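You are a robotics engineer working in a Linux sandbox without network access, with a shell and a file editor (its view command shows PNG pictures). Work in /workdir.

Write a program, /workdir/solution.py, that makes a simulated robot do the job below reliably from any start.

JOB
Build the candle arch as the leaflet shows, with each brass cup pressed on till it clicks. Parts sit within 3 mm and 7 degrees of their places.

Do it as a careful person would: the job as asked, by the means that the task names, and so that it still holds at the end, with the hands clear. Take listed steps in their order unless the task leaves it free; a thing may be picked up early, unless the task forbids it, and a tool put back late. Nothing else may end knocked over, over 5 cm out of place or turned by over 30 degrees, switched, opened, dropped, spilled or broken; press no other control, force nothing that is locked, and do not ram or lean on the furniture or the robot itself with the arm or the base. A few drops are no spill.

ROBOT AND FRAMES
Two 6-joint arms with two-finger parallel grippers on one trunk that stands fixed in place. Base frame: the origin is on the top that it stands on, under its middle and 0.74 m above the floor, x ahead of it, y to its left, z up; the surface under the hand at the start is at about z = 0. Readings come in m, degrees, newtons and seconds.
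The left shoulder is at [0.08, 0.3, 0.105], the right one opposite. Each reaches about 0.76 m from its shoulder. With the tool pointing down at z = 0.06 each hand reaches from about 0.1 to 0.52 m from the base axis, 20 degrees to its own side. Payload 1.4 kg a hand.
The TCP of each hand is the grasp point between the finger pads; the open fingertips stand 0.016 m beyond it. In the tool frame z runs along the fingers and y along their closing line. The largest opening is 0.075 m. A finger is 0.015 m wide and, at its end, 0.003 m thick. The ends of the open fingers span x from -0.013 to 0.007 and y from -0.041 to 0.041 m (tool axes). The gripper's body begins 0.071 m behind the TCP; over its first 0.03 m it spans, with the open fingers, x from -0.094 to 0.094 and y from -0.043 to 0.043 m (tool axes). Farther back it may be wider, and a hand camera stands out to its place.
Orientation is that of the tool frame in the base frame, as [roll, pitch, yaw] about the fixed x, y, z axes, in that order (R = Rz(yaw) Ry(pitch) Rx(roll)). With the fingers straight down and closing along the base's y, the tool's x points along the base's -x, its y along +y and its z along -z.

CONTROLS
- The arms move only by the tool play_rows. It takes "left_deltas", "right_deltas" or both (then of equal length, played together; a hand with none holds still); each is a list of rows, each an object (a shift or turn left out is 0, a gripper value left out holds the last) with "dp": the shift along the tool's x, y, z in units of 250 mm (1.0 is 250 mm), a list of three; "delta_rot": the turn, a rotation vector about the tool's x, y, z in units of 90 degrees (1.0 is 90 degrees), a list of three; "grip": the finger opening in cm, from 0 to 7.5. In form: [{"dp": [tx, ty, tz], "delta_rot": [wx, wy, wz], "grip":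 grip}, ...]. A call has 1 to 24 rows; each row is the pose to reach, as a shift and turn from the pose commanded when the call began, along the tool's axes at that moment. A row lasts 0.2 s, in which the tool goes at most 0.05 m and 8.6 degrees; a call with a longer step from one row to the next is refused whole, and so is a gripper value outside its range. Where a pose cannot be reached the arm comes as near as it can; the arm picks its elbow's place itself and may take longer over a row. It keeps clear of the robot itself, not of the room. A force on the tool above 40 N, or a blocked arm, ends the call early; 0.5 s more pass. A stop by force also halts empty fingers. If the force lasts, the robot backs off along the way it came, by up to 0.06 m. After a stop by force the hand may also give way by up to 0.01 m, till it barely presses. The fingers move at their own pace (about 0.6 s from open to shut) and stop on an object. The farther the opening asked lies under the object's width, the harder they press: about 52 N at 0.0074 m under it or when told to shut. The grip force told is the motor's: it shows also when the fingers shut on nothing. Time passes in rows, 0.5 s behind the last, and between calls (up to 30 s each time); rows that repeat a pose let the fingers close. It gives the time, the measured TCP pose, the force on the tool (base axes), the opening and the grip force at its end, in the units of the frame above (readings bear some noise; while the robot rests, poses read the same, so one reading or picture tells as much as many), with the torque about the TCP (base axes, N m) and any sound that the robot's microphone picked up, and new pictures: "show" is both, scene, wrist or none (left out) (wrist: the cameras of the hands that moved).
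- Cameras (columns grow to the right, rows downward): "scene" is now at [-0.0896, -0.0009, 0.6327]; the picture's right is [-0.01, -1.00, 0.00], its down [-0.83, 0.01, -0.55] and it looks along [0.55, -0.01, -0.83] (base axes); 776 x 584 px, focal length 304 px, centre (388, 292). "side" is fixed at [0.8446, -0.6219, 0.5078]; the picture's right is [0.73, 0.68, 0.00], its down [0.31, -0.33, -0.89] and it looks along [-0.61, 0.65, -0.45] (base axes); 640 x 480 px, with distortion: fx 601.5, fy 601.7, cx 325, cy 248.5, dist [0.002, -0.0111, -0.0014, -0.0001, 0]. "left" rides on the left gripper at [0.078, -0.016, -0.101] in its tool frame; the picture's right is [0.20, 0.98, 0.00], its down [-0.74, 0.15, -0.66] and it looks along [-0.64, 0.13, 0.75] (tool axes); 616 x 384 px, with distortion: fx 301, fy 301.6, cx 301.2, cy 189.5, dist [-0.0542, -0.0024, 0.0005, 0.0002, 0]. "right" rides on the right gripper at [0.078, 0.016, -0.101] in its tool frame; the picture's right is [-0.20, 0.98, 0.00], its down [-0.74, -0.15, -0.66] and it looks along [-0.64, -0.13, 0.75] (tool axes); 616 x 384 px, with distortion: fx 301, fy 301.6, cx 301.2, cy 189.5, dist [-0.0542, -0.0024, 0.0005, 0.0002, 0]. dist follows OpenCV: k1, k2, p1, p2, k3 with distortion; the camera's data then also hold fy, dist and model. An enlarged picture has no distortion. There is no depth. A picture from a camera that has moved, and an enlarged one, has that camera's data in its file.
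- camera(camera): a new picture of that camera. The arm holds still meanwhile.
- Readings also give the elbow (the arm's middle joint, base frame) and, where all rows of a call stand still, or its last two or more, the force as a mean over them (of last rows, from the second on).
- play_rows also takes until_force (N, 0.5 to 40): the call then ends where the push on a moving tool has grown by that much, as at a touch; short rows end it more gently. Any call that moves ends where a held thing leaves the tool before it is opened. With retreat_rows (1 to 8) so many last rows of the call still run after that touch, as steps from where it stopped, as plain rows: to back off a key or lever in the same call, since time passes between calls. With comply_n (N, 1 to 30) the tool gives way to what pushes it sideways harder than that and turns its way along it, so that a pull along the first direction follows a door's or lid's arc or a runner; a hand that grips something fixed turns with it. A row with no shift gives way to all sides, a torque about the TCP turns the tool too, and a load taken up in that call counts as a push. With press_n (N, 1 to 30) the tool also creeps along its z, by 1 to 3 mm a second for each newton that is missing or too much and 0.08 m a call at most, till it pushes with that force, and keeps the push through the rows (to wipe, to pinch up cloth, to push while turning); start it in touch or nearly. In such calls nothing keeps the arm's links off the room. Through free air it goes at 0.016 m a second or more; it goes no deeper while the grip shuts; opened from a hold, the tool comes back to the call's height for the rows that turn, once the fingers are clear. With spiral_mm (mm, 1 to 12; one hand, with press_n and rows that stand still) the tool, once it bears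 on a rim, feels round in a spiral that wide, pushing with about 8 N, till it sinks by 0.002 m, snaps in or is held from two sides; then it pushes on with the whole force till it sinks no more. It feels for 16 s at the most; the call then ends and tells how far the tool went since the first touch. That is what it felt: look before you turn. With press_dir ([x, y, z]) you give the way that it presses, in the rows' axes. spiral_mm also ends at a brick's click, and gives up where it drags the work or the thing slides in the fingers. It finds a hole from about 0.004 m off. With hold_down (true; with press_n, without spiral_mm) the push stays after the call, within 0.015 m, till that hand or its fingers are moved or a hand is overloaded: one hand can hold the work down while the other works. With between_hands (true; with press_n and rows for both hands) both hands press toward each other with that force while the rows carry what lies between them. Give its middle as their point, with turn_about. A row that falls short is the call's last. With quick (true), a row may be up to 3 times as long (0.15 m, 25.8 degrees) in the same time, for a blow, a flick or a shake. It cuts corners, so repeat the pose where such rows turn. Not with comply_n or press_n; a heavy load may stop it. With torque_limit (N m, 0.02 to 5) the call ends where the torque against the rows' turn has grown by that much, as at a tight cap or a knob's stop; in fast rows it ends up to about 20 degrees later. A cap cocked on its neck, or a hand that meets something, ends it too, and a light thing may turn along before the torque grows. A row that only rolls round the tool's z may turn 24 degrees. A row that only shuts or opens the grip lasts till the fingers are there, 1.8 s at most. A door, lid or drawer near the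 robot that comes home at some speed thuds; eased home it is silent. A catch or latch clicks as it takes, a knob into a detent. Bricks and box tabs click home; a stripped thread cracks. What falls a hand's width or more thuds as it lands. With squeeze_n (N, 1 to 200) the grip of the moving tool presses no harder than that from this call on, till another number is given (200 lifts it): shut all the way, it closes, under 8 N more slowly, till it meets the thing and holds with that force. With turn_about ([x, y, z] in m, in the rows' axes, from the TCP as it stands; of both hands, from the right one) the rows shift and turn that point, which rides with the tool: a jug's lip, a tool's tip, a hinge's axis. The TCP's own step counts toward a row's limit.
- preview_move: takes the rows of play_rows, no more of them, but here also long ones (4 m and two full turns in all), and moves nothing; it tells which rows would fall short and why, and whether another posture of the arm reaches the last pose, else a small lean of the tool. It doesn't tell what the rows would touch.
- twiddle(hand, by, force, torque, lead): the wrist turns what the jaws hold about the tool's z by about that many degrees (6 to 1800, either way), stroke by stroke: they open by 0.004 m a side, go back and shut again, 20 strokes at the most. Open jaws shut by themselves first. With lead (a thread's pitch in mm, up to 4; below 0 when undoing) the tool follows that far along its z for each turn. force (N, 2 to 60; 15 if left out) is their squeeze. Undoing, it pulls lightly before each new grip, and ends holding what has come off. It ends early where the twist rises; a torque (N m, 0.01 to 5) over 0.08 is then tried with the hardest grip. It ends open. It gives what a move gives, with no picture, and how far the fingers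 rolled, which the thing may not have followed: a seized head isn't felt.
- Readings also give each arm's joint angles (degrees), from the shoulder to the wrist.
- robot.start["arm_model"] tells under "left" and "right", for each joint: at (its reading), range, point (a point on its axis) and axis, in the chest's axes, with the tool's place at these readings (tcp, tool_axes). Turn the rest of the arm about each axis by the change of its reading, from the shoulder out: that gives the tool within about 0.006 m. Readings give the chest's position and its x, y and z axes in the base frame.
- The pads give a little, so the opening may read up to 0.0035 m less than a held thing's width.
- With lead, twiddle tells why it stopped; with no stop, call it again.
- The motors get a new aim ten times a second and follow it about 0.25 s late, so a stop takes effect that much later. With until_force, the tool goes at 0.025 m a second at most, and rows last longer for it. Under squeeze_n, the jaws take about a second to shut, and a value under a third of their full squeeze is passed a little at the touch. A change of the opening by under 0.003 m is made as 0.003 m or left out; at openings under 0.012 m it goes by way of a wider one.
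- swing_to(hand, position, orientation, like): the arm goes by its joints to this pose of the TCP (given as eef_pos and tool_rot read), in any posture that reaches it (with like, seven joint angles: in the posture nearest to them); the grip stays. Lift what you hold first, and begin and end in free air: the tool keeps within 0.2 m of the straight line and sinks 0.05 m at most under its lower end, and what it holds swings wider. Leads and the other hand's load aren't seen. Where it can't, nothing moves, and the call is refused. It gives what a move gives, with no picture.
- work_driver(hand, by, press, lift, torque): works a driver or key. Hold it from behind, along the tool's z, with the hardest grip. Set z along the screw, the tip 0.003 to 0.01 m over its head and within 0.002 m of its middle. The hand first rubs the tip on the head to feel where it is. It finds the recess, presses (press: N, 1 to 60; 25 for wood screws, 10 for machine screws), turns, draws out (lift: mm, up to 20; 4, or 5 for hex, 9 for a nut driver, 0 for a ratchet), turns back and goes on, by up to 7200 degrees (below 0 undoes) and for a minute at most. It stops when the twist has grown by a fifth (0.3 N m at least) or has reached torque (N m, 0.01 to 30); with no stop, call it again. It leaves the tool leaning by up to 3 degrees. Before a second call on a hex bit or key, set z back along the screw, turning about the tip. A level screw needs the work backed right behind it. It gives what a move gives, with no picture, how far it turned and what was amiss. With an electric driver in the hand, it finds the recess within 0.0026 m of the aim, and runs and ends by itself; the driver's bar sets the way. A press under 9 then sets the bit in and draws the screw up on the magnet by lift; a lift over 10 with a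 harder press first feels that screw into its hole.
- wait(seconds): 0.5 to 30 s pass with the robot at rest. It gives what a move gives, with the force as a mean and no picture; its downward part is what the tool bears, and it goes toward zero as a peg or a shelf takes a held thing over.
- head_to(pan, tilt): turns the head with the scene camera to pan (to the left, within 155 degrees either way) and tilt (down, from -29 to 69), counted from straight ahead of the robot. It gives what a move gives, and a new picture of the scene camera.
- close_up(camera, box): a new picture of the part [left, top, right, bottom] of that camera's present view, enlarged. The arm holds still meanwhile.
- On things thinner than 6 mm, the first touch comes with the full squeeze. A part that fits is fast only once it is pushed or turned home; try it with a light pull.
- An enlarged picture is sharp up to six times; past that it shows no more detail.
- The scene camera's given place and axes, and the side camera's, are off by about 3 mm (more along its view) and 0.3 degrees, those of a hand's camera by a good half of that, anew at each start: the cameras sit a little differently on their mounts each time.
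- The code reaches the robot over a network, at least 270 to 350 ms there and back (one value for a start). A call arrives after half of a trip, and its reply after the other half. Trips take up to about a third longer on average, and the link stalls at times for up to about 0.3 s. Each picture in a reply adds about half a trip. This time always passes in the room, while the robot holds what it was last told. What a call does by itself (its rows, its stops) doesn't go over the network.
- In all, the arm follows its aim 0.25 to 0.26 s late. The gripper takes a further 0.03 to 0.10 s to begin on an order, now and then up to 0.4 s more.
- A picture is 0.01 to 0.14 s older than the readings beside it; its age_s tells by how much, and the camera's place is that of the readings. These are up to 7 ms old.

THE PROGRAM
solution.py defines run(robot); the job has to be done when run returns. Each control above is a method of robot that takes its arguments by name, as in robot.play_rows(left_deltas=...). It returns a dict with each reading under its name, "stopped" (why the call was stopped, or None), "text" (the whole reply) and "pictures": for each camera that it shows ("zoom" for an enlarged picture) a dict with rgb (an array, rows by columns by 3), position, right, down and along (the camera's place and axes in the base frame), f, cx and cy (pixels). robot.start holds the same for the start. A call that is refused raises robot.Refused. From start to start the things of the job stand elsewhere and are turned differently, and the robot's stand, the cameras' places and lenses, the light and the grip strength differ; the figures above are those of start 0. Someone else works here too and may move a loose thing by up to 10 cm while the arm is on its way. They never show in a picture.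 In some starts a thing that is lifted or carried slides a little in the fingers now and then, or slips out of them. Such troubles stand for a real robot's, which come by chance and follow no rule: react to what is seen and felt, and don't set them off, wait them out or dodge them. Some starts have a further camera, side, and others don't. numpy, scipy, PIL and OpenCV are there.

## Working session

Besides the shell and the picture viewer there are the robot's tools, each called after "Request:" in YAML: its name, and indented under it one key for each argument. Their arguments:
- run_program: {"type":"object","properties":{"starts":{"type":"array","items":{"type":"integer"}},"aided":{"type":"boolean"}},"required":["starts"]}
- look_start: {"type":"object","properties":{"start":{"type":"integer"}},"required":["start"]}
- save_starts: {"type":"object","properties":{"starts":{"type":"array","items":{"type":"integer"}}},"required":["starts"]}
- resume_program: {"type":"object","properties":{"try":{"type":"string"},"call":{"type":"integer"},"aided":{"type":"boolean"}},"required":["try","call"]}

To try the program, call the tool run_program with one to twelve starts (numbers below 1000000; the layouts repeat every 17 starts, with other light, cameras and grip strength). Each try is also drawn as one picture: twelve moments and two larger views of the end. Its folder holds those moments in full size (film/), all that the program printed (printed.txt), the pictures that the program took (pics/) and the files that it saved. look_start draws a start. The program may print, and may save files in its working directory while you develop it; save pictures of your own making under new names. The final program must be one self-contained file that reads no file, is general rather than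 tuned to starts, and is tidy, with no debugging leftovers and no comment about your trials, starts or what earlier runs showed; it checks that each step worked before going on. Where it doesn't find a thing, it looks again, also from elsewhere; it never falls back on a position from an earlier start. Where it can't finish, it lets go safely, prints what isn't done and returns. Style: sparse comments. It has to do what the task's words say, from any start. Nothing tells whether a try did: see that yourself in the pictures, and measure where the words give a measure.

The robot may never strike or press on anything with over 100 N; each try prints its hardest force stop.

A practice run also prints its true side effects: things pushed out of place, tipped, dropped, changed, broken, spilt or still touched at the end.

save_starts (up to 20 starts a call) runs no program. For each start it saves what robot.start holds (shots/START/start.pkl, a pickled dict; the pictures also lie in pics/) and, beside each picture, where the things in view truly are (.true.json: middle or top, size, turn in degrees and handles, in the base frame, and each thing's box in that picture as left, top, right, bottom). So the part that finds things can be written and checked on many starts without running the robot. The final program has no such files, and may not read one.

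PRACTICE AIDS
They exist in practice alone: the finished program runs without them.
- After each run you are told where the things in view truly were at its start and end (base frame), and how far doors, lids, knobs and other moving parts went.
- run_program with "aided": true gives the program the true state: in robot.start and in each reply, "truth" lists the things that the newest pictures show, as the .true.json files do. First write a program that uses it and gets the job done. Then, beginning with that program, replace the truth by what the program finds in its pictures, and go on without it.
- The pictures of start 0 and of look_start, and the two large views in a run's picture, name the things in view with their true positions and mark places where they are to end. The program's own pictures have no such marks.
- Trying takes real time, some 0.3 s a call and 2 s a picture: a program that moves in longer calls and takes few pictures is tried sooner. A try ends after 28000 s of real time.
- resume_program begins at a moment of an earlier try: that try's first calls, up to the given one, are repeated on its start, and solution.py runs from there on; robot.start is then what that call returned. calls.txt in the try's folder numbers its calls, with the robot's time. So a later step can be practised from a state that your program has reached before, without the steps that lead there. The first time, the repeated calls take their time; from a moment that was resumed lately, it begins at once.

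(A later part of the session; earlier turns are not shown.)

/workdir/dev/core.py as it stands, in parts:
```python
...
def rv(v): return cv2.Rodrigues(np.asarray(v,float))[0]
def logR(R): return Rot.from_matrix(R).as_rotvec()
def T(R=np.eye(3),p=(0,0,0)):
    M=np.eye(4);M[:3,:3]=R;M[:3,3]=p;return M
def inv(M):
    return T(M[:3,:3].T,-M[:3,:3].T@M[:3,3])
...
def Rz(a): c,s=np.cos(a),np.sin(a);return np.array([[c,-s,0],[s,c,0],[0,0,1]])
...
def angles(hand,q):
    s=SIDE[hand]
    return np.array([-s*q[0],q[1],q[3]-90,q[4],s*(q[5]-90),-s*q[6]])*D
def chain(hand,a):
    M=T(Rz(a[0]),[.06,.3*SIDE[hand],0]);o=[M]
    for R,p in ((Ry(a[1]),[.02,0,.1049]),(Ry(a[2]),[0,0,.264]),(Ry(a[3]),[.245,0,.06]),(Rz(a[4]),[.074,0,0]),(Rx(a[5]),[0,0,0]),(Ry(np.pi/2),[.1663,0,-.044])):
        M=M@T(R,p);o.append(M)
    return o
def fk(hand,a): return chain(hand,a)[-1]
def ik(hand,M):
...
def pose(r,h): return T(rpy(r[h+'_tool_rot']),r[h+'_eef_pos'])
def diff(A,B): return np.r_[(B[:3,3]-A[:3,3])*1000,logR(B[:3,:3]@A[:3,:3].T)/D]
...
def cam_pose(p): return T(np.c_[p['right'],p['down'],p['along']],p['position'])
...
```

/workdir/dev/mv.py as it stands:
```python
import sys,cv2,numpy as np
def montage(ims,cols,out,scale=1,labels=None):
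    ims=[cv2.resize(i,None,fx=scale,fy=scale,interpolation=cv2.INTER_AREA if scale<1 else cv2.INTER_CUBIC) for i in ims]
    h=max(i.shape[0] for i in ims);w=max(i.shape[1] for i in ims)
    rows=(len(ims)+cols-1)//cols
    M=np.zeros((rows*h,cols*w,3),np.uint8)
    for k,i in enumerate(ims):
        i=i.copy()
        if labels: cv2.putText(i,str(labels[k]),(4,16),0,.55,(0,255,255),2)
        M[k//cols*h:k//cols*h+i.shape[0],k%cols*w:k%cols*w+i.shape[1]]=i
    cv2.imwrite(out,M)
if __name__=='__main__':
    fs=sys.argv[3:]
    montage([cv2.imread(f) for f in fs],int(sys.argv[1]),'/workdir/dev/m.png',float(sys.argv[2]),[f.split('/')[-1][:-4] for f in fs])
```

View /workdir/dev/m.png

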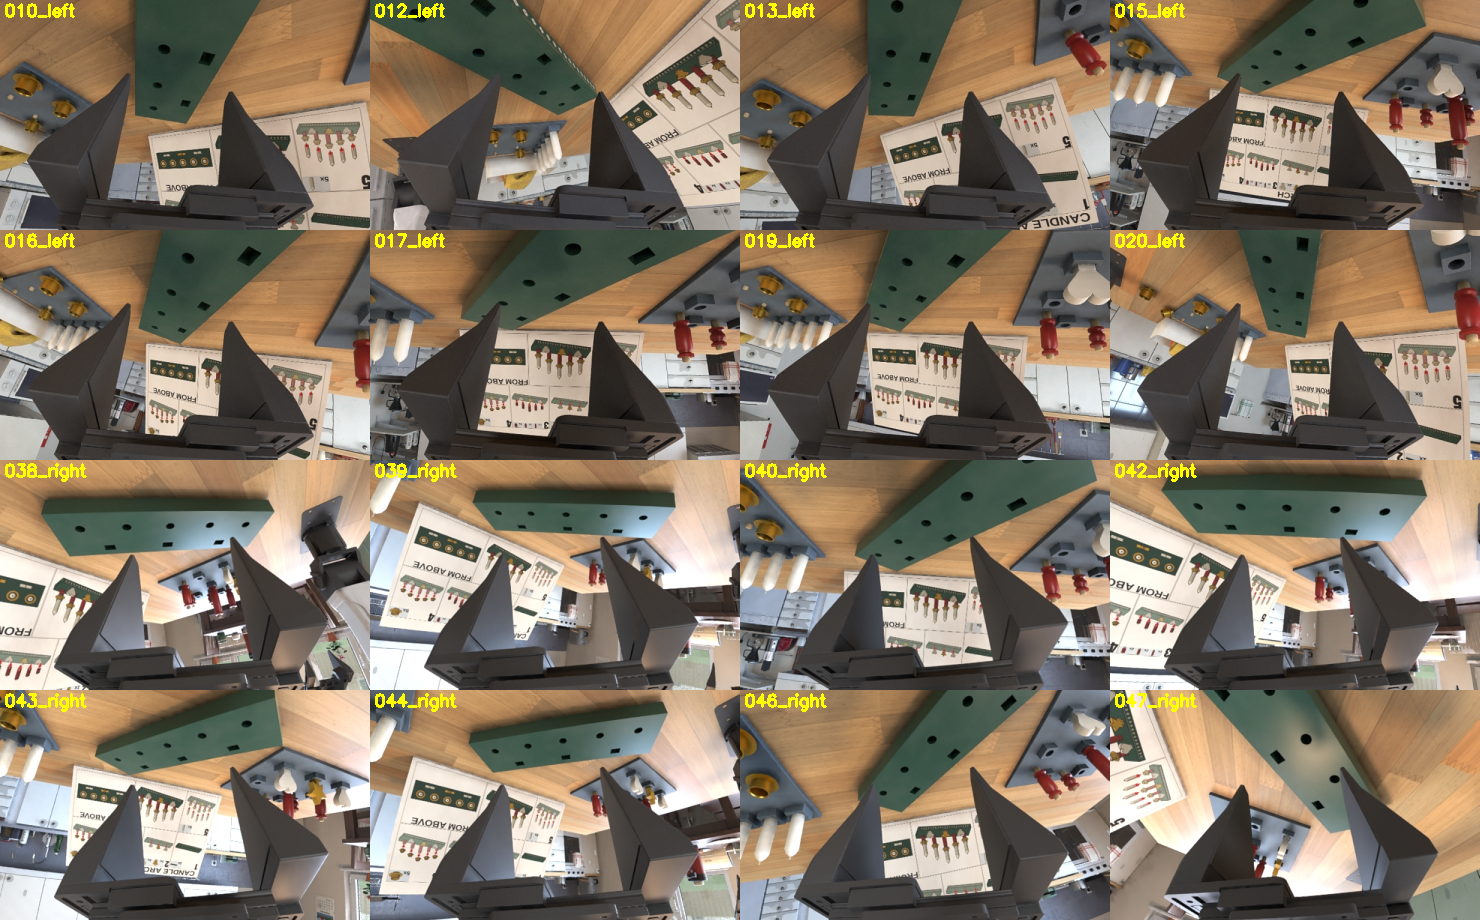

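```bash
cd /workdir; cat > dev/footgeo.py <<'EOF'
import sys;sys.path.insert(0,'/workdir/dev')
from core import *
from mv import montage
out=[]
for s in (4,8,5):
    log=pickle.load(open(f'runs/004_start{s}/log.pkl','rb'))
    r=[l[3] for l in log if l[0]=='zoomfoot'][0];p=r['pictures']['zoom']
    st=pickle.load(open(f'shots/{s}/start.pkl','rb'))
    import json
    f=[t for t in json.load(open(f'shots/{s}/pics/000_scene.true.json'))['things'] if 'foot' in t['name']][0]
    F=T(Rz(f['yaw']*D),[*f['centre'][:2],.028])
    K=np.array([[p['f'],0,p['cx']],[0,p['f'],p['cy']],[0,0,1]])
    P=K@(inv(cam_pose(p))@F)[:3][:,[0,1,3]]
    S=np.array([[.00025,0,-.18],[0,-.00025,.06],[0,0,1]])
    im=cv2.warpPerspective(p['rgb'],P@S,(1440,480),flags=cv2.WARP_INVERSE_MAP|cv2.INTER_CUBIC)
    out.append(im[:,:,::-1])
    g=im.astype(float).sum(2);bg=cv2.medianBlur(im,101).astype(float).sum(2)
    n,lab,stt,cen=cv2.connectedComponentsWithStats((g<.6*bg).astype(np.uint8))
    for i in range(1,n):
        if 800<stt[i,4]<6000: print(s,(np.array([cen[i,0]*.25-180,60-cen[i,1]*.25])).round(2),stt[i,2:4]*.25,np.sqrt(stt[i,4]/np.pi)*.5)
montage(out,1,'dev/m.png',.8)
EOF
python3 dev/footgeo.py
```

```text
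4 [-151.16   44.43] [12.75 11.5 ] 8.07796550300118
4 [-120.07   19.88] [12.25 12.5 ] 12.250841250120635
4 [-60.22  19.68] [12.25 12.25] 12.247592982464406
4 [-0.45 19.51] [12.25 12.5 ] 12.283276682185287
4 [59.37 19.31] [12.5 12.5] 12.347891944863939
4 [119.15  19.11] [12.5 12.5] 12.318857018332594
4 [-90.29 -24.09] [16.75 12.75] 15.927742441679586
4 [ -0.65 -24.5 ] [16.75 12.5 ] 15.930240323360698
4 [ 89.1  -24.72] [17.  12.5] 16.022388186760026
4 [-151.52  -38.1 ] [11.75 11.75] 8.03846421247924
8 [-60.88  16.92] [12.5  12.75] 12.517509395801186
8 [60.99 17.  ] [12.75 12.75] 12.565098628628435
8 [121.87  17.05] [12.5  12.75] 12.558763816716528
8 [-121.84   16.88] [12.5 12.5] 12.47930734517824
8 [ 0.08 16.96] [12.5 12.5] 12.527041705391134
8 [ 91.39 -27.69] [17. 13.] 16.39065416446578
8 [-91.46 -27.77] [17.   12.75] 16.43187028172388
8 [  0.01 -27.76] [16.75 12.75] 16.46815177937675
5 [-173.27   52.64] [ 5.5 21.5] 9.23618154310838
5 [124.56  19.14] [12.5  12.25] 12.334995970645954
5 [-116.03   18.69] [12.25 12.5 ] 12.280036994226476
5 [-55.95  18.77] [12.5  12.25] 12.305930617061776
5 [ 4.14 18.89] [12.5 12.5] 12.273555052896407
5 [64.35 19.01] [12.5  12.25] 12.318857018332594
5 [-86.05 -25.38] [16.75 12.5 ] 16.146076823319174
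5 [  4.15 -25.26] [16.75 12.75] 16.165779181867237
5 [ 94.31 -25.1 ] [16.5 12.5] 16.07692842495848
```

View /workdir/dev/m.png

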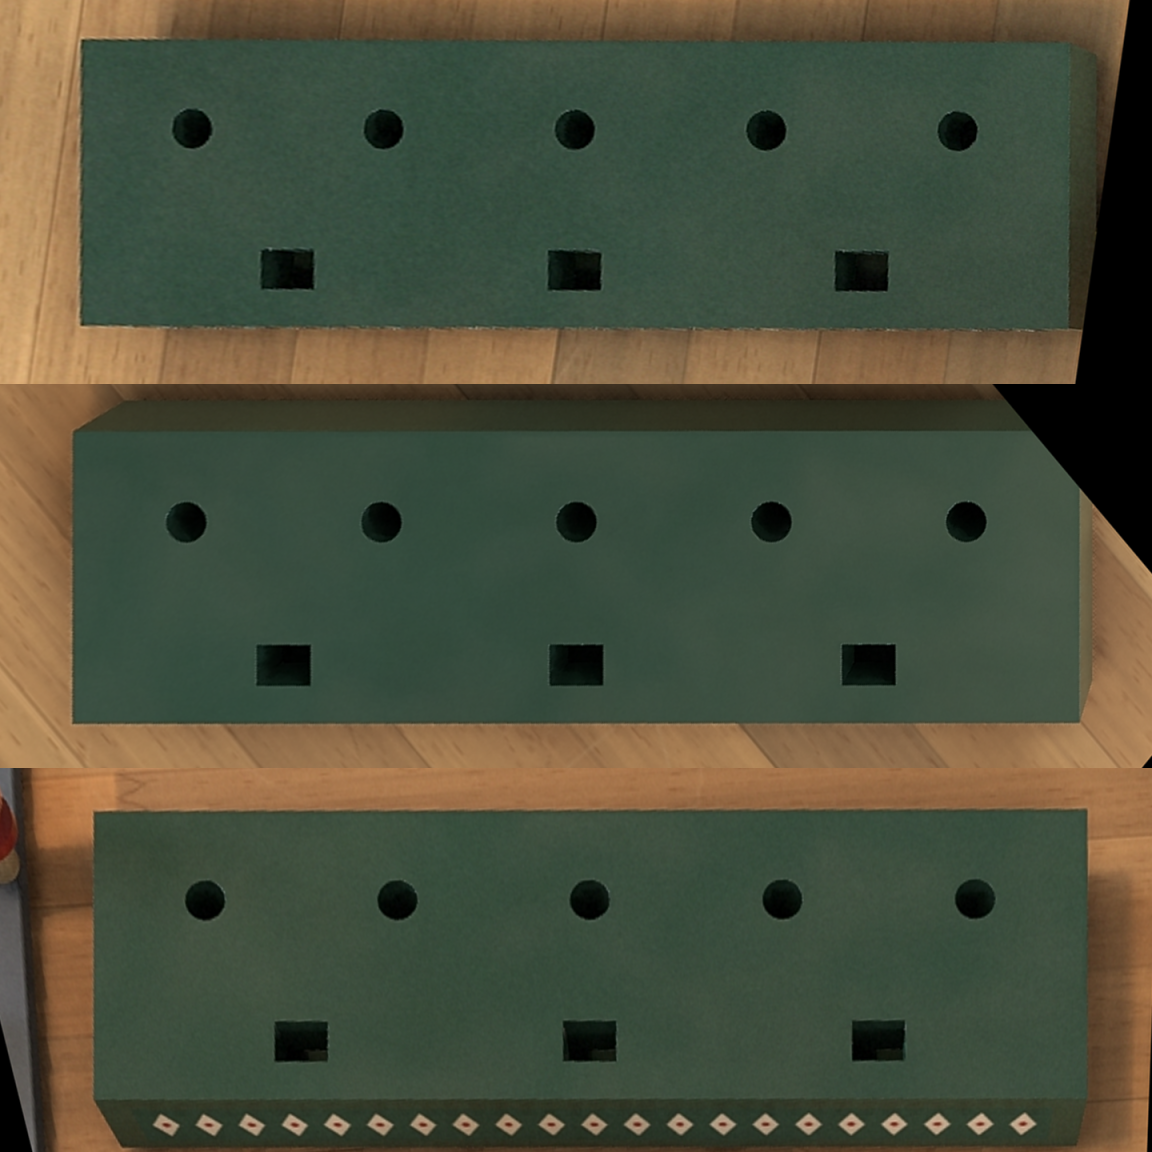

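```bash
cd /workdir; cat > dev/vis0.py <<'EOF'
from core import *
class Pic:
    def __init__(s,p):
        s.K=np.array([[p['f'],0,p['cx']],[0,p.get('fy',p['f']),p['cy']],[0,0,1.]])
        s.dist=np.array(p['dist'],float) if 'dist' in p else np.zeros(5)
        s.rgb=p['rgb'];s.pose=cam_pose(p)
        u,_,vt=np.linalg.svd(s.pose[:3,:3]);s.pose[:3,:3]=u@vt
        s.h,s.w=s.rgb.shape[:2]
        s.log=cv2.GaussianBlur(np.log(s.rgb.astype(np.float32)+25),(0,0),.7)
    def px(s,c):
        z=np.maximum(c[...,2],1e-3);x,y=c[...,0]/z,c[...,1]/z;r=np.minimum(x*x+y*y,2.5);k=s.dist
        g=1+k[0]*r+k[1]*r*r
        return np.stack([(x*g+2*k[2]*x*y+k[3]*(r+2*x*x))*s.K[0,0]+s.K[0,2],(y*g+k[2]*(r+2*y*y)+2*k[3]*x*y)*s.K[1,1]+s.K[1,2]],-1)
    def sample(s,uv,img=None):
        uv=uv.astype(np.float32)
        return cv2.remap(s.log if img is None else img,uv[...,0],uv[...,1],cv2.INTER_LINEAR,borderMode=cv2.BORDER_REPLICATE)
def app(M,p): return p@M[:3,:3].T+M[:3,3]
def seg(a,b,step):
    a,b=np.array(a,float),np.array(b,float);L=np.linalg.norm(b-a);n=max(2,int(L/step))
    t=(np.arange(n)+.5)/n
    return a+t[:,None]*(b-a),np.tile((b-a)/L,(n,1))
def rect(cx,cy,w,d,z,step):
    c=[(cx-w/2,cy-d/2,z),(cx+w/2,cy-d/2,z),(cx+w/2,cy+d/2,z),(cx-w/2,cy+d/2,z)]
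    return [seg(c[i],c[(i+1)%4],step) for i in range(4)]
def circ(cx,cy,r,z,n):
    a=np.arange(n)*2*np.pi/n
    return np.c_[cx+r*np.cos(a),cy+r*np.sin(a),np.full(n,z)],np.c_[-np.sin(a),np.cos(a),0*a]
def foot_edges(eye):
    E=[];kind=[]
    def add(e,k): E.append(e);kind.append(np.full(len(e[0]),k))
    for x in np.arange(-2,3)*.06: add(circ(x,.017,.0062,.028,16),1)
    for x in (-.09,0,.09):
        for e in rect(x,-.027,.0166,.0126,.028,.003): add(e,1)
    for e,b,n,d in zip(rect(0,0,.31,.09,.028,.005),rect(0,0,.31,.09,0,.005),([0,-1],[1,0],[0,1],[-1,0]),(.045,.155,.045,.155)):
        if eye[:2]@n>d+.02: add(e,0)
        elif eye[:2]@n<d: add(e,2)
    return np.vstack([e[0] for e in E]),np.vstack([e[1] for e in E]),np.concatenate(kind)
def response(pic,uv,n,kind,offs):
    t=np.c_[n[:,1],-n[:,0]]
    P=uv[:,None]+n[:,None]*offs[None,:,None]
    g=sum(pic.sample(P+n[:,None]*.8+t[:,None]*k)-pic.sample(P-n[:,None]*.8+t[:,None]*k) for k in (-1,0,1))/3
    return score(g,kind)
def score(g,kind):
    k=kind.reshape((-1,)+(1,)*(g.ndim-2))
    return np.where(k==1,g.mean(-1),np.where(k==2,2*(g[...,0]-g[...,1]),np.abs(g.mean(-1))))
def fit_foot(pic,M,wide=45):
    # M: foot in camera
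    P,Tn,kind=foot_edges(inv(M)[:3,3])
    def proj(M):
        c=app(M,P);uv=pic.px(c);t=pic.px(c+Tn@M[:3,:3].T*1e-4)-uv;t/=np.linalg.norm(t,axis=1)[:,None]+1e-12
        return c,uv,np.c_[-t[:,1],t[:,0]]
    if wide:
        c,uv,n=proj(M)
        gx=cv2.Sobel(cv2.GaussianBlur(pic.log,(0,0),2),-1,1,0)/4;gy=cv2.Sobel(cv2.GaussianBlur(pic.log,(0,0),2),-1,0,1)/4
        ws=np.array([[a,b,g] for a in np.arange(-7,7.1,.6) for b in np.arange(-7,7.1,.6) for g in (-4,-2,0,2,4)])*D
        Rs=Rot.from_rotvec(ws).as_matrix()
        U=pic.px(np.einsum('kij,nj->nki',Rs,c))
        g=pic.sample(U,gx)*n[:,0,None,None]+pic.sample(U,gy)*n[:,1,None,None]
        ins=(U[...,0]>0)&(U[...,0]<pic.w)&(U[...,1]>0)&(U[...,1]<pic.h)
        sc=(np.clip(score(g,kind),0,.12)*ins).sum(0)
        M=T(Rs[sc.argmax()])@M
    for R,sig in ((10,5),(8,3),(5,2),(3,1),(2,.6),(2,.4)):
        c,uv,n=proj(M);offs=np.arange(-R,R+.01,.5)
        s=response(pic,uv,n,kind,offs)
        i=np.clip((np.maximum(s,0)*np.exp(-.5*(offs/R*1.2)**2)).argmax(1),1,len(offs)-2);j=np.arange(len(i))
        a,b,d=s[j,i-1],s[j,i],s[j,i+1]
        e=offs[i]+.5*np.clip(.5*(a-d)/np.minimum(a-2*b+d,-1e-6),-1,1)
        w0=np.clip((b-.04)/.08,0,1)*(uv[:,0]>3)*(uv[:,0]<pic.w-3)*(uv[:,1]>3)*(uv[:,1]<pic.h-3)*(c[:,2]>.03)
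        J=np.stack([((pic.px(c+(np.eye(3)[k]*1e-5 if k<3 else np.cross(np.eye(3)[k-3],c)*1e-5) if k<3 else c+np.cross(np.eye(3)[k-3],c)*1e-5)-uv)*n).sum(1)/1e-5 for k in range(6)],1)
        x=np.zeros(6)
        for it in range(8):
            r=e-J@x;w=w0/(1+(r/sig)**2)**2
            H=J.T@(J*w[:,None])/sig**2+np.diag([1e4]*3+[400]*3)
            x=np.linalg.solve(H,J.T@(w*e)/sig**2)
        M=T(rv(x[3:]),x[:3])@M
    c,uv,n=proj(M)
    return M,H,(w>.3),uv,np.sqrt((w*r*r).sum()/w.sum()),w0
EOF
cat > dev/kerr.py <<'EOF'
import sys;sys.path.insert(0,'/workdir/dev')
from vis0 import *
from mv import montage
import json
data={}
for s in (4,8,5):
    log=pickle.load(open(f'runs/004_start{s}/log.pkl','rb'))
    f=[t for t in json.load(open(f'shots/{s}/pics/000_scene.true.json'))['things'] if 'foot' in t['name']][0]
    F=T(Rz(f['yaw']*D),[*f['centre'][:2],0]);out=[]
    for tag,h,cmd,r in log:
        if tag!='view': continue
        pic=Pic(r['pictures'][h]);M,H,good,uv,rms,w0=fit_foot(pic,inv(pic.pose)@F)
        C=F@inv(M);tl=pose(r,h);mt=inv(tl)@pic.pose
        if s==4: print(s,h,good.sum(),round(rms,2),'tcp err',diff(tl,C@inv(mt)).round(1),'q',(angles(h,r[h+'_joint angles'])/D).round(0),'lag',((angles(h,r[h+'_joint angles'])-ik(h,cmd))/D).round(1))
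        data.setdefault((s,h),[]).append((ik(h,tl),ik(h,cmd),M,H,mt,good.sum(),F))
        im=pic.rgb[:,:,::-1].copy()
        for u,g in zip(uv,good): cv2.circle(im,(int(u[0]),int(u[1])),1,(0,255,0) if g else (0,0,255),-1)
        out.append(im[:200])
    montage(out,4,f'dev/m{s}.png',.6)
pickle.dump(data,open('dev/kerr.pkl','wb'))
print(mt)
EOF
python3 dev/kerr.py
```

```text
4 left 114 0.17 tcp err [-1.2 -5.4 -2.   4.6  0.5 -0.8] q [-62. -33.  38.  52.   9. -26.] lag [ 0.1  0.2 -0.3  0.4 -0.4  0.2]
4 left 93 0.22 tcp err [ 1.6 -2.6  2.4  4.   1.8 -1.3] q [-49.   0.   9.  66.  -6.  42.] lag [ 0.1  0.  -0.  -0.2  0.1 -0.4]
4 left 86 0.2 tcp err [ 2.5  2.3 -1.1  3.7  1.6 -1.3] q [-54.   8.  10.  53.  -4.  31.] lag [ 0.1 -0.2  0.   0.4 -0.5  0.4]
4 left 89 0.18 tcp err [ 2.1  0.4 -3.   4.1  1.2 -1. ] q [-58.  -5.  27.  41.  11.   3.] lag [-0.1  0.2 -0.1  0.4 -0.2  0.5]
4 left 136 0.18 tcp err [ 0.5 11.1 -2.1  1.2  1.1 -1.3] q [-61.   3.   8.  60.  10.  35.] lag [ 0.1 -0.1  0.2 -0.3 -0.2 -0.1]
4 left 125 0.19 tcp err [-4.2  4.6 -3.6  1.5  0.1 -1. ] q [-50.  -3.   1.  72.  -7. -41.] lag [-0.1 -0.1  0.1 -0.1  0.5  0.3]
4 left 97 0.22 tcp err [-0.3 -4.1  3.1  4.7  1.2 -0.8] q [-60.  -9.  10.  71.   3.  28.] lag [ 0.1  0.   0.1  0.2 -0.4 -0.4]
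4 left 153 0.18 tcp err [-0.3 10.9 -4.8  1.2  0.5 -1.5] q [-55. -20.  38.  36.  -4.  19.] lag [-0.1  0.2 -0.5  0.7  0.6  0.3]
4 left 127 0.19 tcp err [-3.   8.3 -5.   0.3  0.4 -1.1] q [-38. -31.  39.  47. -15.  -6.] lag [-0.1 -0.1  0.  -0.3  0.3  0.3]
4 left 151 0.18 tcp err [ 1.1 11.5 -4.7  1.2  0.8 -1.3] q [-55. -12.  37.  28.  -2.  30.] lag [ 0.1 -0.3  0.3  0.3 -0.3 -0.5]
4 left 124 0.18 tcp err [  6.1   3.1 -11.1   3.5  -0.4  -0.4] q [-80. -21.  38.  47.  31. -71.] lag [-0.1 -0.1 -0.  -0.  -0.   0.1]
4 left 143 0.18 tcp err [-1.  10.8 -2.   0.8  1.  -1.3] q [-56.  -8.  12.  65.   4.  33.] lag [-0.  -0.1  0.1 -0.3  0.2 -0.2]
4 left 80 0.17 tcp err [-1.5 -5.7 -7.   2.7 -0.4  0.7] q [-42. -12.  30.  40.  -7.  -7.] lag [ 0.2  0.1 -0.1  0.3  0.1  0.4]
4 left 154 0.18 tcp err [-0.8 10.1 -1.7 -0.5  1.  -1.3] q [-32. -16.  21.  64. -30.  43.] lag [-0.  -0.1  0.3 -0.4  0.2 -0.2]
4 left 104 0.2 tcp err [ 1.4 -5.3  6.   4.1  1.7 -1.2] q [-45.  -8.  11.  70. -12.  39.] lag [-0.2 -0.2  0.1 -0.3 -0.1  0.4]
4 left 88 0.21 tcp err [ 1.4 -0.2 -1.5  4.5  1.3 -1.4] q [-58.  -4.  19.  49.  -1.  27.] lag [ 0.  -0.4  0.2  0.2 -0.4  0.4]
4 right 163 0.2 tcp err [ -3.9 -11.5  -5.5   0.    3.   -1.5] q [ 57. -14.  39.  27.  -5. -20.] lag [ 0.1  0.3 -0.3  0.5  0.1  0.4]
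4 right 143 0.19 tcp err [ -4.8 -11.3  -1.8  -0.2   3.2  -2. ] q [ 41.  -7.  26.  41.  19. -25.] lag [-0.1 -0.4  0.5 -0.7 -0.3  0.5]
4 right 151 0.16 tcp err [-3.1 -5.6  3.2 -0.6  2.2 -2.5] q [49. 14. -9. 72.  3. 52.] lag [-0.1  0.1  0.1 -0.2  0.2 -0.3]
4 right 182 0.17 tcp err [-0.1 -9.3  1.8 -0.6  3.6 -1.8] q [ 23.  14.  -4.  78.  37. -70.] lag [-0.1 -0.3  0.5 -0.7 -0.2  0.4]
4 right 136 0.18 tcp err [-5.2 -9.6  1.7 -0.4  2.1 -2.3] q [ 58.  22. -14.  74.  -4.   9.] lag [ 0.1 -0.3  0.2 -0.2  0.1 -0.3]
4 right 161 0.17 tcp err [-6.3 -9.3  0.2  0.3  2.  -2.5] q [47. -1.  0. 77.  3. 10.] lag [-0.   0.2  0.  -0.2 -0.3  0.2]
4 right 104 0.19 tcp err [ -5.4 -10.2   0.7   0.2   2.4  -2.3] q [52.  9.  4. 61. -5. 10.] lag [-0.2 -0.1 -0.   0.4  0.3  0. ]
4 right 204 0.16 tcp err [ -3.2 -12.    0.   -0.6   3.   -2.1] q [ 42.   9.   5.  60.  17. -50.] lag [ 0.1  0.1 -0.1 -0.2 -0.4  0.5]
4 right 218 0.15 tcp err [ -2.2 -12.    0.3  -0.2   3.1  -2.2] q [ 36.  -4.   6.  73.  16. -65.] lag [ 0.1  0.  -0.  -0.3  0.2  0.2]
4 right 176 0.18 tcp err [ -6.2 -12.8  -2.1   0.3   2.1  -2.5] q [ 55.  -4.   5.  74.   5. -19.] lag [-0.1 -0.3  0.5 -0.5  0.4 -0.5]
4 right 150 0.18 tcp err [-6.2 -7.9 -1.3 -0.1  2.1 -1.5] q [ 71. -21.  21.  63. -19.  64.] lag [-0.   0.   0.  -0.4  0.1 -0.5]
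4 right 131 0.19 tcp err [-4.4 -9.3  1.8  0.1  2.1 -2.7] q [47. 22. -7. 69.  6. -3.] lag [ 0.1 -0.3  0.5 -0.5 -0.1  0.4]
4 right 169 0.16 tcp err [ -4.5 -10.3   3.2  -0.4   3.3  -2.2] q [ 27.  -4.   4.  78.  32. -44.] lag [ 0.2  0.2 -0.1 -0.4 -0.6  0.4]
4 right 145 0.19 tcp err [-4.2 -6.6  2.1 -0.2  2.4 -2.2] q [48.  7.  5. 60.  2. 43.] lag [-0.1 -0.1  0.4 -0.3  0.5 -0.6]
4 right 110 0.19 tcp err [-4.3 -9.1  0.2  0.1  1.7 -2.7] q [ 55.  23. -13.  74. -10.   9.] lag [-0.1 -0.1  0.  -0.3  0.4  0.2]
4 right 148 0.2 tcp err [-4.1 -7.8 -4.6  0.8  2.2 -1.3] q [ 72. -11.  35.  42. -33.  58.] lag [-0.  -0.3  0.3 -0.1  0.3 -0.4]
[[-0.2024 -0.7387 -0.6429  0.0787]
 [ 0.9793 -0.1524 -0.1333  0.0162]
 [ 0.0005 -0.6566  0.7543 -0.1011]
 [ 0.      0.      0.      1.    ]]
```

View /workdir/dev/m4.png

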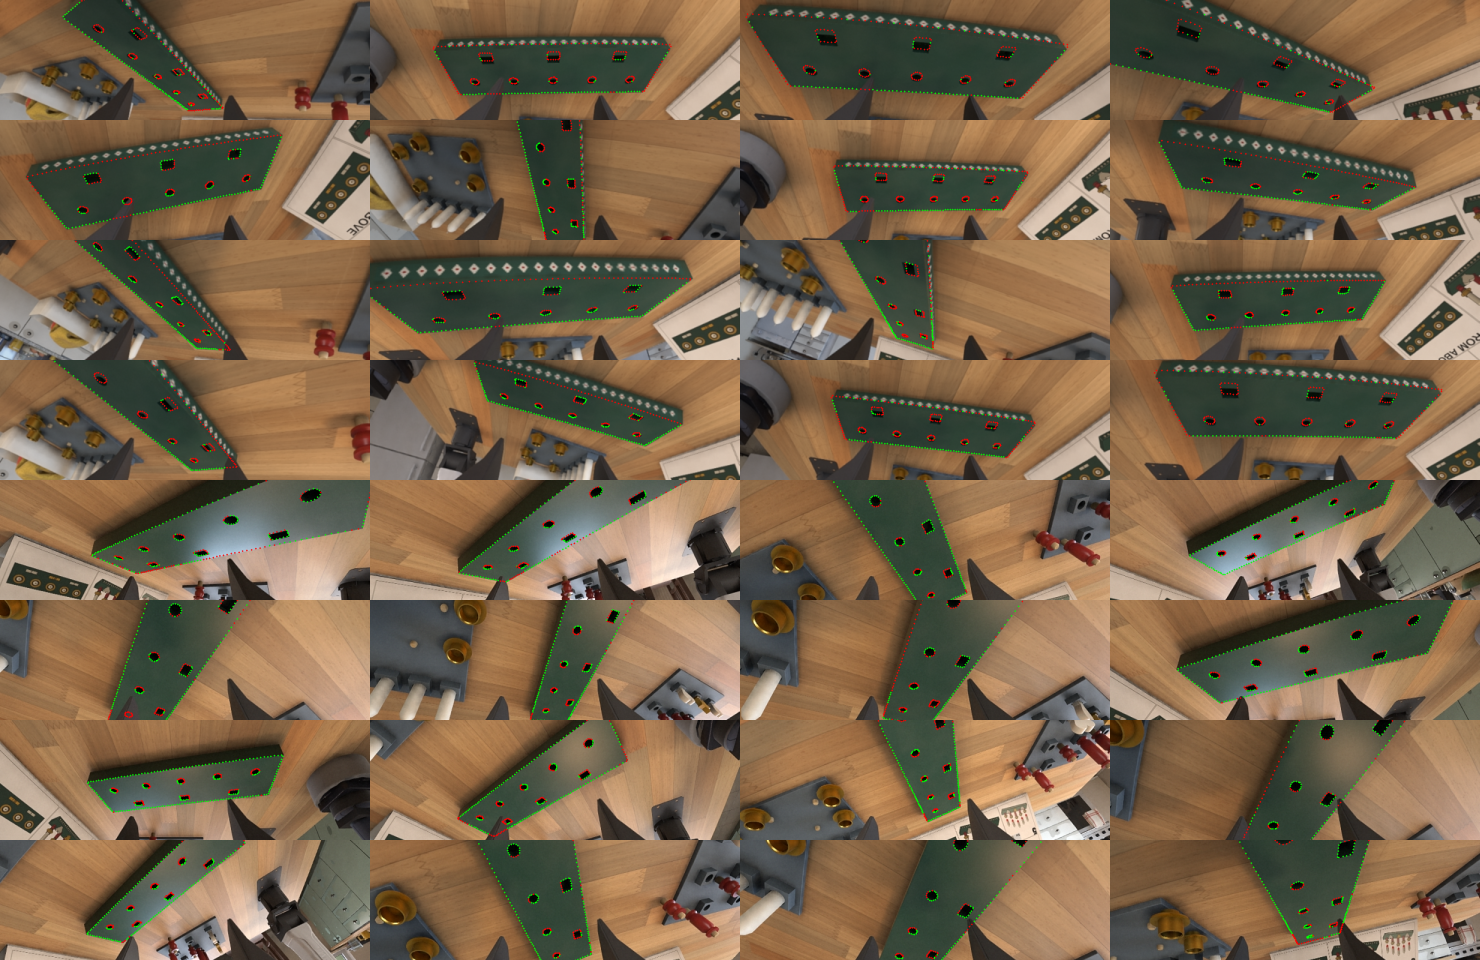

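```bash
cd /workdir; python3 - <<'EOF'
s=open('dev/vis0.py').read()
s=s.replace("if eye[:2]@n>d+.02: add(e,0)\n        elif eye[:2]@n<d: add(e,2)","if eye[:2]@n>d: add(b,2)\n        else: add(e,2)")
s=s.replace("s.log=cv2.GaussianBlur(np.log(s.rgb.astype(np.float32)+25),(0,0),.7)","s.log=cv2.GaussianBlur(np.log(s.rgb.astype(np.float32)+25),(0,0),.7);s.lin=cv2.GaussianBlur(s.rgb.astype(np.float32),(0,0),.6)")
s=s.replace("""    g=sum(pic.sample(P+n[:,None]*.8+t[:,None]*k)-pic.sample(P-n[:,None]*.8+t[:,None]*k) for k in (-1,0,1))/3
""","""    g=sum(pic.sample(P+n[:,None]*.8+t[:,None]*k,pic.lin)-pic.sample(P-n[:,None]*.8+t[:,None]*k,pic.lin) for k in (-1,0,1))/3
    g=g/(pic.sample(P,pic.lin).mean((1,2),keepdims=True)+25)
""")
open('dev/vis0.py','w').write(s)
EOF
python3 dev/kerr.py | cut -c1-100 | head -16
cat > dev/kfit.py <<'EOF'
import sys;sys.path.insert(0,'/workdir/dev')
from core import *
from scipy.optimize import least_squares
data=pickle.load(open('dev/kerr.pkl','rb'))
MASS=[(1,[0,0,.13],1.4),(2,[.13,0,.05],1.0),(3,[.06,0,.03],.47),(4,[.03,0,0],.4),(5,[.08,0,0],.7)]
AX=[2,1,1,1,2,0]
def torque(h,a):
    c=chain(h,a);t=np.zeros(6)
    for i,p,m in MASS:
        P=c[i][:3,:3]@p+c[i][:3,3]
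        for j in range(i+1): t[j]+=c[j][:3,AX[j]]@np.cross(P-c[j][:3,3],[0,0,-9.81*m])
    return t
for (s,h),V in data.items():
    V=[v for v in V if v[5]>120]
    def model(x,v):
        a,c=v[0],v[1];t=torque(h,a)
        return fk(h,a+x[:6]*D+x[6:12]*D*t+x[12:18]*D*np.sign(a-c)*np.minimum(1,np.abs(a-c)/D/.2)+x[30:36]*a/100)@v[4]@T(rv(x[18:21]*D),x[21:24]/1000)
    def err(x,v):
        F=T(p=np.r_[x[24:27]]/1000)@v[6]@T(rv(x[27:30]*D))
        d=v[2]@inv(inv(model(x,v))@F)
        return np.r_[d[:3,3],logR(d[:3,:3])]
    for name,sg in (('off',[3]*6+[1e-3]*6+[1e-3]*6+[1e-3]*6),('off+sag',[3]*6+[1e-3,.3,.3,1,1,1]+[1e-3]*6+[1e-3]*6),('all',[3]*6+[1e-3,.3,.3,1,1,1]+[.5]*6+[1e-3]*6),('gain',[3]*6+[1e-3,.3,.3,1,1,1]+[.5]*6+[2]*6)):
        sg=np.array(sg[:18]+[.2]*3+[2]*3+[.5,.5,.2,.01,.01,.4]+sg[18:])
        def res(x):
            o=[]
            for v in V:
                C=np.linalg.inv(v[3])*4+np.diag([.0003**2]*3+[(.05*D)**2]*3)
                o.append(np.linalg.solve(np.linalg.cholesky(C),err(x,v)))
            return np.r_[np.concatenate(o),x/sg]
        x=least_squares(res,np.zeros(36),loss='soft_l1').x
        E=np.array([err(x,v) for v in V])
        print(s,h,name,len(V),'rms',(np.sqrt((E**2).mean(0))*np.r_[[1e3]*3,[1/D]*3]).round(2))
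        if name in('all',): print('    off',x[:6].round(2),'sag',x[7:12].round(2),'lash',x[12:18].round(2),'cam',x[18:24].round(2))
EOF
python3 dev/kfit.py
```

```text
4 left 152 0.18 tcp err [-1.6 15.5 -1.9  1.5  1.2 -2.5] q [-62. -33.  38.  52.   9. -26.] lag [ 0.1 
4 left 152 0.19 tcp err [-0.6 15.2 -3.2 -1.   1.1 -1.4] q [-49.   0.   9.  66.  -6.  42.] lag [ 0.1 
4 left 163 0.17 tcp err [ 0.9 14.4 -2.1 -0.3  1.  -1.3] q [-54.   8.  10.  53.  -4.  31.] lag [ 0.1 
4 left 149 0.18 tcp err [ 0.9 10.  -3.6  1.7  1.2 -1.4] q [-58.  -5.  27.  41.  11.   3.] lag [-0.1 
4 left 157 0.17 tcp err [ 0.3 16.2 -3.4 -0.3  1.  -1.3] q [-61.   3.   8.  60.  10.  35.] lag [ 0.1 
4 left 160 0.18 tcp err [-1.9  6.2  2.2  1.9  1.4 -1.5] q [-50.  -3.   1.  72.  -7. -41.] lag [-0.1 
4 left 168 0.18 tcp err [-1.  17.9 -5.2 -0.7  0.9 -1.2] q [-60.  -9.  10.  71.   3.  28.] lag [ 0.1 
4 left 164 0.17 tcp err [-0.2 14.8 -6.4  0.3  0.5 -1.6] q [-55. -20.  38.  36.  -4.  19.] lag [-0.1 
4 left 150 0.19 tcp err [-1.7 14.2 -5.  -0.4  0.9 -1.8] q [-38. -31.  39.  47. -15.  -6.] lag [-0.1 
4 left 159 0.17 tcp err [ 1.1 14.9 -5.7  0.3  0.7 -1.4] q [-55. -12.  37.  28.  -2.  30.] lag [ 0.1 
4 left 167 0.21 tcp err [-2.   9.9 -1.8  4.   0.9 -1.4] q [-80. -21.  38.  47.  31. -71.] lag [-0.1 
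4 left 167 0.18 tcp err [-1.2 16.8 -4.7 -0.7  0.9 -1.3] q [-56.  -8.  12.  65.   4.  33.] lag [-0.  
4 left 119 0.17 tcp err [-2.5 12.1 -0.9  0.9  1.4 -2.3] q [-42. -12.  30.  40.  -7.  -7.] lag [ 0.2 
4 left 154 0.17 tcp err [-2.  14.4 -4.8 -1.6  0.8 -1.1] q [-32. -16.  21.  64. -30.  43.] lag [-0.  
4 left 165 0.18 tcp err [-1.4 16.2 -4.3 -1.4  1.  -1.3] q [-45.  -8.  11.  70. -12.  39.] lag [-0.2 
4 left 177 0.17 tcp err [ 0.9  9.9 -3.   1.4  1.  -1.7] q [-58.  -4.  19.  49.  -1.  27.] lag [ 0.  
4 left off 15 rms [3.2  3.85 2.13 0.71 0.44 0.65]
4 left off+sag 15 rms [3.17 3.74 2.08 0.69 0.46 0.65]
4 left all 15 rms [3.11 3.69 1.96 0.68 0.45 0.61]
    off [ 1.75 -0.36  0.98  0.94 -1.45  1.41] sag [ 0.   -0.11  0.63  0.09  0.  ] lash [-0.04  0.11  0.05 -0.04  0.01  0.07] cam [-0.65  0.08  0.12 -0.96 -5.03 -3.12]
4 left gain 15 rms [3.69 3.86 1.86 0.7  0.5  0.71]
4 right off 15 rms [0.57 2.93 1.41 0.51 0.17 0.13]
4 right off+sag 15 rms [0.61 2.96 1.28 0.5  0.16 0.16]
4 right all 15 rms [0.64 2.96 1.29 0.5  0.15 0.18]
    off [-1.36  0.18 -1.03  1.81  1.18  2.23] sag [0.   0.14 0.1  1.44 0.  ] lash [ 0.03 -0.03 -0.03 -0.    0.01  0.07] cam [-0.12  0.08  0.07  0.24 -1.45 -3.64]
4 right gain 15 rms [0.65 2.97 1.26 0.51 0.14 0.17]
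8 left off 16 rms [0.91 1.48 1.45 0.3  0.18 0.28]
8 left off+sag 16 rms [0.98 1.31 1.39 0.25 0.19 0.28]
8 left all 16 rms [0.98 1.38 1.29 0.24 0.19 0.27]
    off [ 0.09  0.95 -2.22  1.22  0.94  4.33] sag [-0.02  0.27  0.17  0.67 -0.  ] lash [ 0.06  0.06  0.04  0.01 -0.07  0.04] cam [-0.41  0.17  0.16  0.11  1.89  2.51]
8 left gain 16 rms [0.83 1.41 1.25 0.24 0.2  0.25]
8 right off 16 rms [1.84 4.47 2.6  0.78 0.28 0.26]
8 right off+sag 16 rms [1.81 4.49 2.53 0.79 0.27 0.25]
8 right all 16 rms [1.88 4.28 1.99 0.77 0.26 0.24]
    off [-0.89 -1.01 -0.97  0.36  0.74 -2.29] sag [ 0.12  0.29  0.48  0.01 -0.  ] lash [ 0.04 -0.11 -0.18 -0.27  0.07  0.04] cam [-0.35 -0.18 -0.36  2.01 -1.89 -2.39]
8 right gain 16 rms [1.98 4.22 1.79 0.75 0.26 0.28]
5 left off 15 rms [2.45 5.83 1.81 1.14 0.54 0.47]
5 left off+sag 15 rms [2.2  6.23 1.54 1.16 0.52 0.51]
5 left all 15 rms [1.99 6.4  1.4  1.18 0.5  0.54]
    off [ 1.01  1.25  3.87  2.45 -1.84  8.7 ] sag [-0.05 -0.69  1.43  0.22  0.  ] lash [0.1  0.15 0.08 0.06 0.02 0.21] cam [-0.07  0.36  0.45 -0.48  0.13  0.41]
5 left gain 15 rms [1.97 5.28 1.48 0.99 0.48 0.51]
5 right off 14 rms [2.08 4.71 2.41 0.93 0.42 0.37]
5 right off+sag 14 rms [2.   4.62 2.41 0.91 0.42 0.35]
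5 right all 14 rms [1.87 4.65 2.28 0.91 0.36 0.32]
    off [-0.7   0.82 -0.06  1.38 -1.4   5.62] sag [-0.02  0.   -0.02 -0.8   0.  ] lash [-0.05  0.06  0.01 -0.01  0.04  0.11] cam [ 0.06 -0.04 -0.06  1.09 -1.49 -0.59]
5 right gain 14 rms [2.09 4.75 2.2  0.91 0.38 0.31]
```

```bash
cd /workdir; cat > dev/t1.py <<'EOF'
import sys;sys.path.insert(0,'/workdir/dev')
from vis0 import *
from mv import montage
import json
s=4
log=pickle.load(open(f'runs/004_start{s}/log.pkl','rb'))
f=[t for t in json.load(open(f'shots/{s}/pics/000_scene.true.json'))['things'] if 'foot' in t['name']][0]
F=T(Rz(f['yaw']*D),[*f['centre'][:2],0]);out=[]
V=[l for l in log if l[0]=='view']
for tag,h,cmd,r in (V[2],V[23]):
    pic=Pic(r['pictures'][h]);M,H,good,uv,rms,w0=fit_foot(pic,inv(pic.pose)@F)
    im=cv2.resize(pic.rgb[:170,:,::-1],None,fx=2.5,fy=2.5,interpolation=cv2.INTER_CUBIC)
    for u,g in zip((uv+.5)*2.5-.5,good): cv2.circle(im,(int(u[0]),int(u[1])),1,(0,255,0) if g else (0,0,255),-1)
    out.append(im)
montage(out,1,'dev/m.png')
EOF
python3 dev/t1.py
```

```text
(no output)
```

View /workdir/dev/m.png

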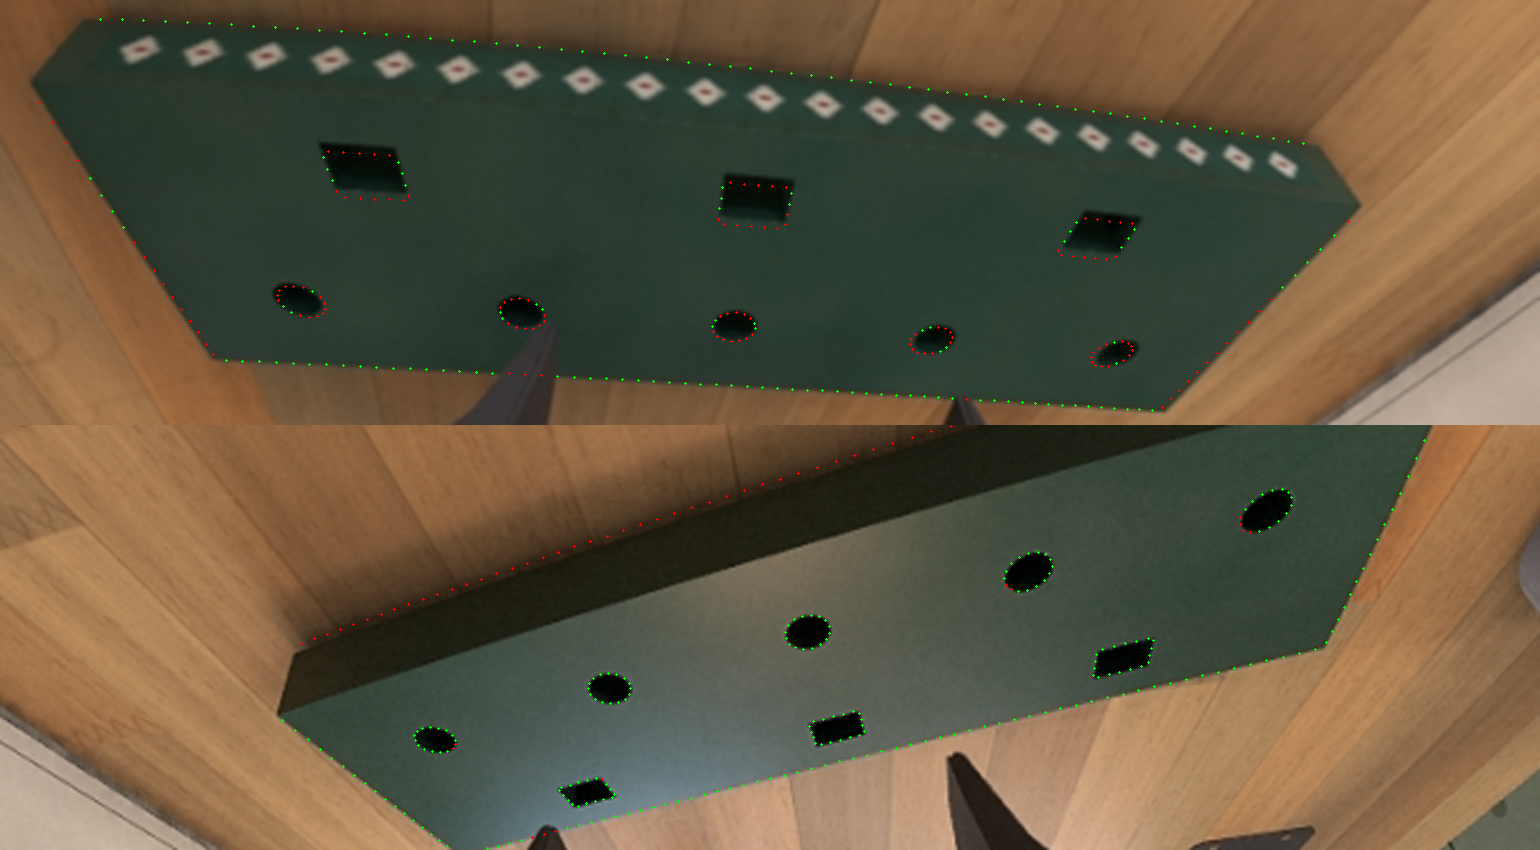

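```bash
cd /workdir; sed -i 's/rect(0,0,.31,.09,0,.005)/rect(0,0,.31,.09,G["zb"],.005)/; s/circ(x,.017,.0062,.028,16)/circ(x,G["yh"],G["r"],.028,16)/; s/rect(x,-.027,.0166,.0126,.028,.003)/rect(x,G["ys"],G["sw"],G["sd"],.028,.003)/; s/^def app/G=dict(zb=.004,yh=.017,r=.0062,ys=-.027,sw=.0166,sd=.0126,pp=0)\ndef app/; s/s.dist=np.array/s.K[:2,2]+=G["pp"];s.dist=np.array/' dev/vis0.py
cat > dev/t1.py <<'EOF'
import sys;sys.path.insert(0,'/workdir/dev')
from vis0 import *
import json
V=[]
for s in (4,8,5):
    log=pickle.load(open(f'runs/004_start{s}/log.pkl','rb'))
    f=[t for t in json.load(open(f'shots/{s}/pics/000_scene.true.json'))['things'] if 'foot' in t['name']][0]
    F=T(Rz(f['yaw']*D),[*f['centre'][:2],0])
    for tag,h,cmd,r in [l for l in log if l[0]=='view'][::2]:
        pic=Pic(r['pictures'][h]);V.append((pic,fit_foot(pic,inv(pic.pose)@F)[0]))
for k,vals in (('zb',[2,3,3.5,4,4.5,5,6]),('yh',[16.5,17,17.5]),('r',[6,6.1,6.2,6.3,6.4]),('ys',[-27.5,-27,-26.5]),('sw',[16.2,16.6,17]),('sd',[12.2,12.6,13])):
    o=[]
    for v in vals:
        G[k]=v/1000;o.append(np.mean([fit_foot(p,M,0)[2].sum() for p,M in V]))
    print(k,vals,np.round(o));G[k]=vals[int(np.argmax(o))]/1000
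EOF
python3 dev/t1.py
```

```text
zb [2, 3, 3.5, 4, 4.5, 5, 6] [182. 192. 191. 186. 181. 174. 166.]
yh [16.5, 17, 17.5] [180. 192. 187.]
r [6, 6.1, 6.2, 6.3, 6.4] [207. 202. 192. 182. 174.]
ys [-27.5, -27, -26.5] [204. 207. 192.]
sw [16.2, 16.6, 17] [210. 207. 201.]
sd [12.2, 12.6, 13] [210. 210. 205.]
```

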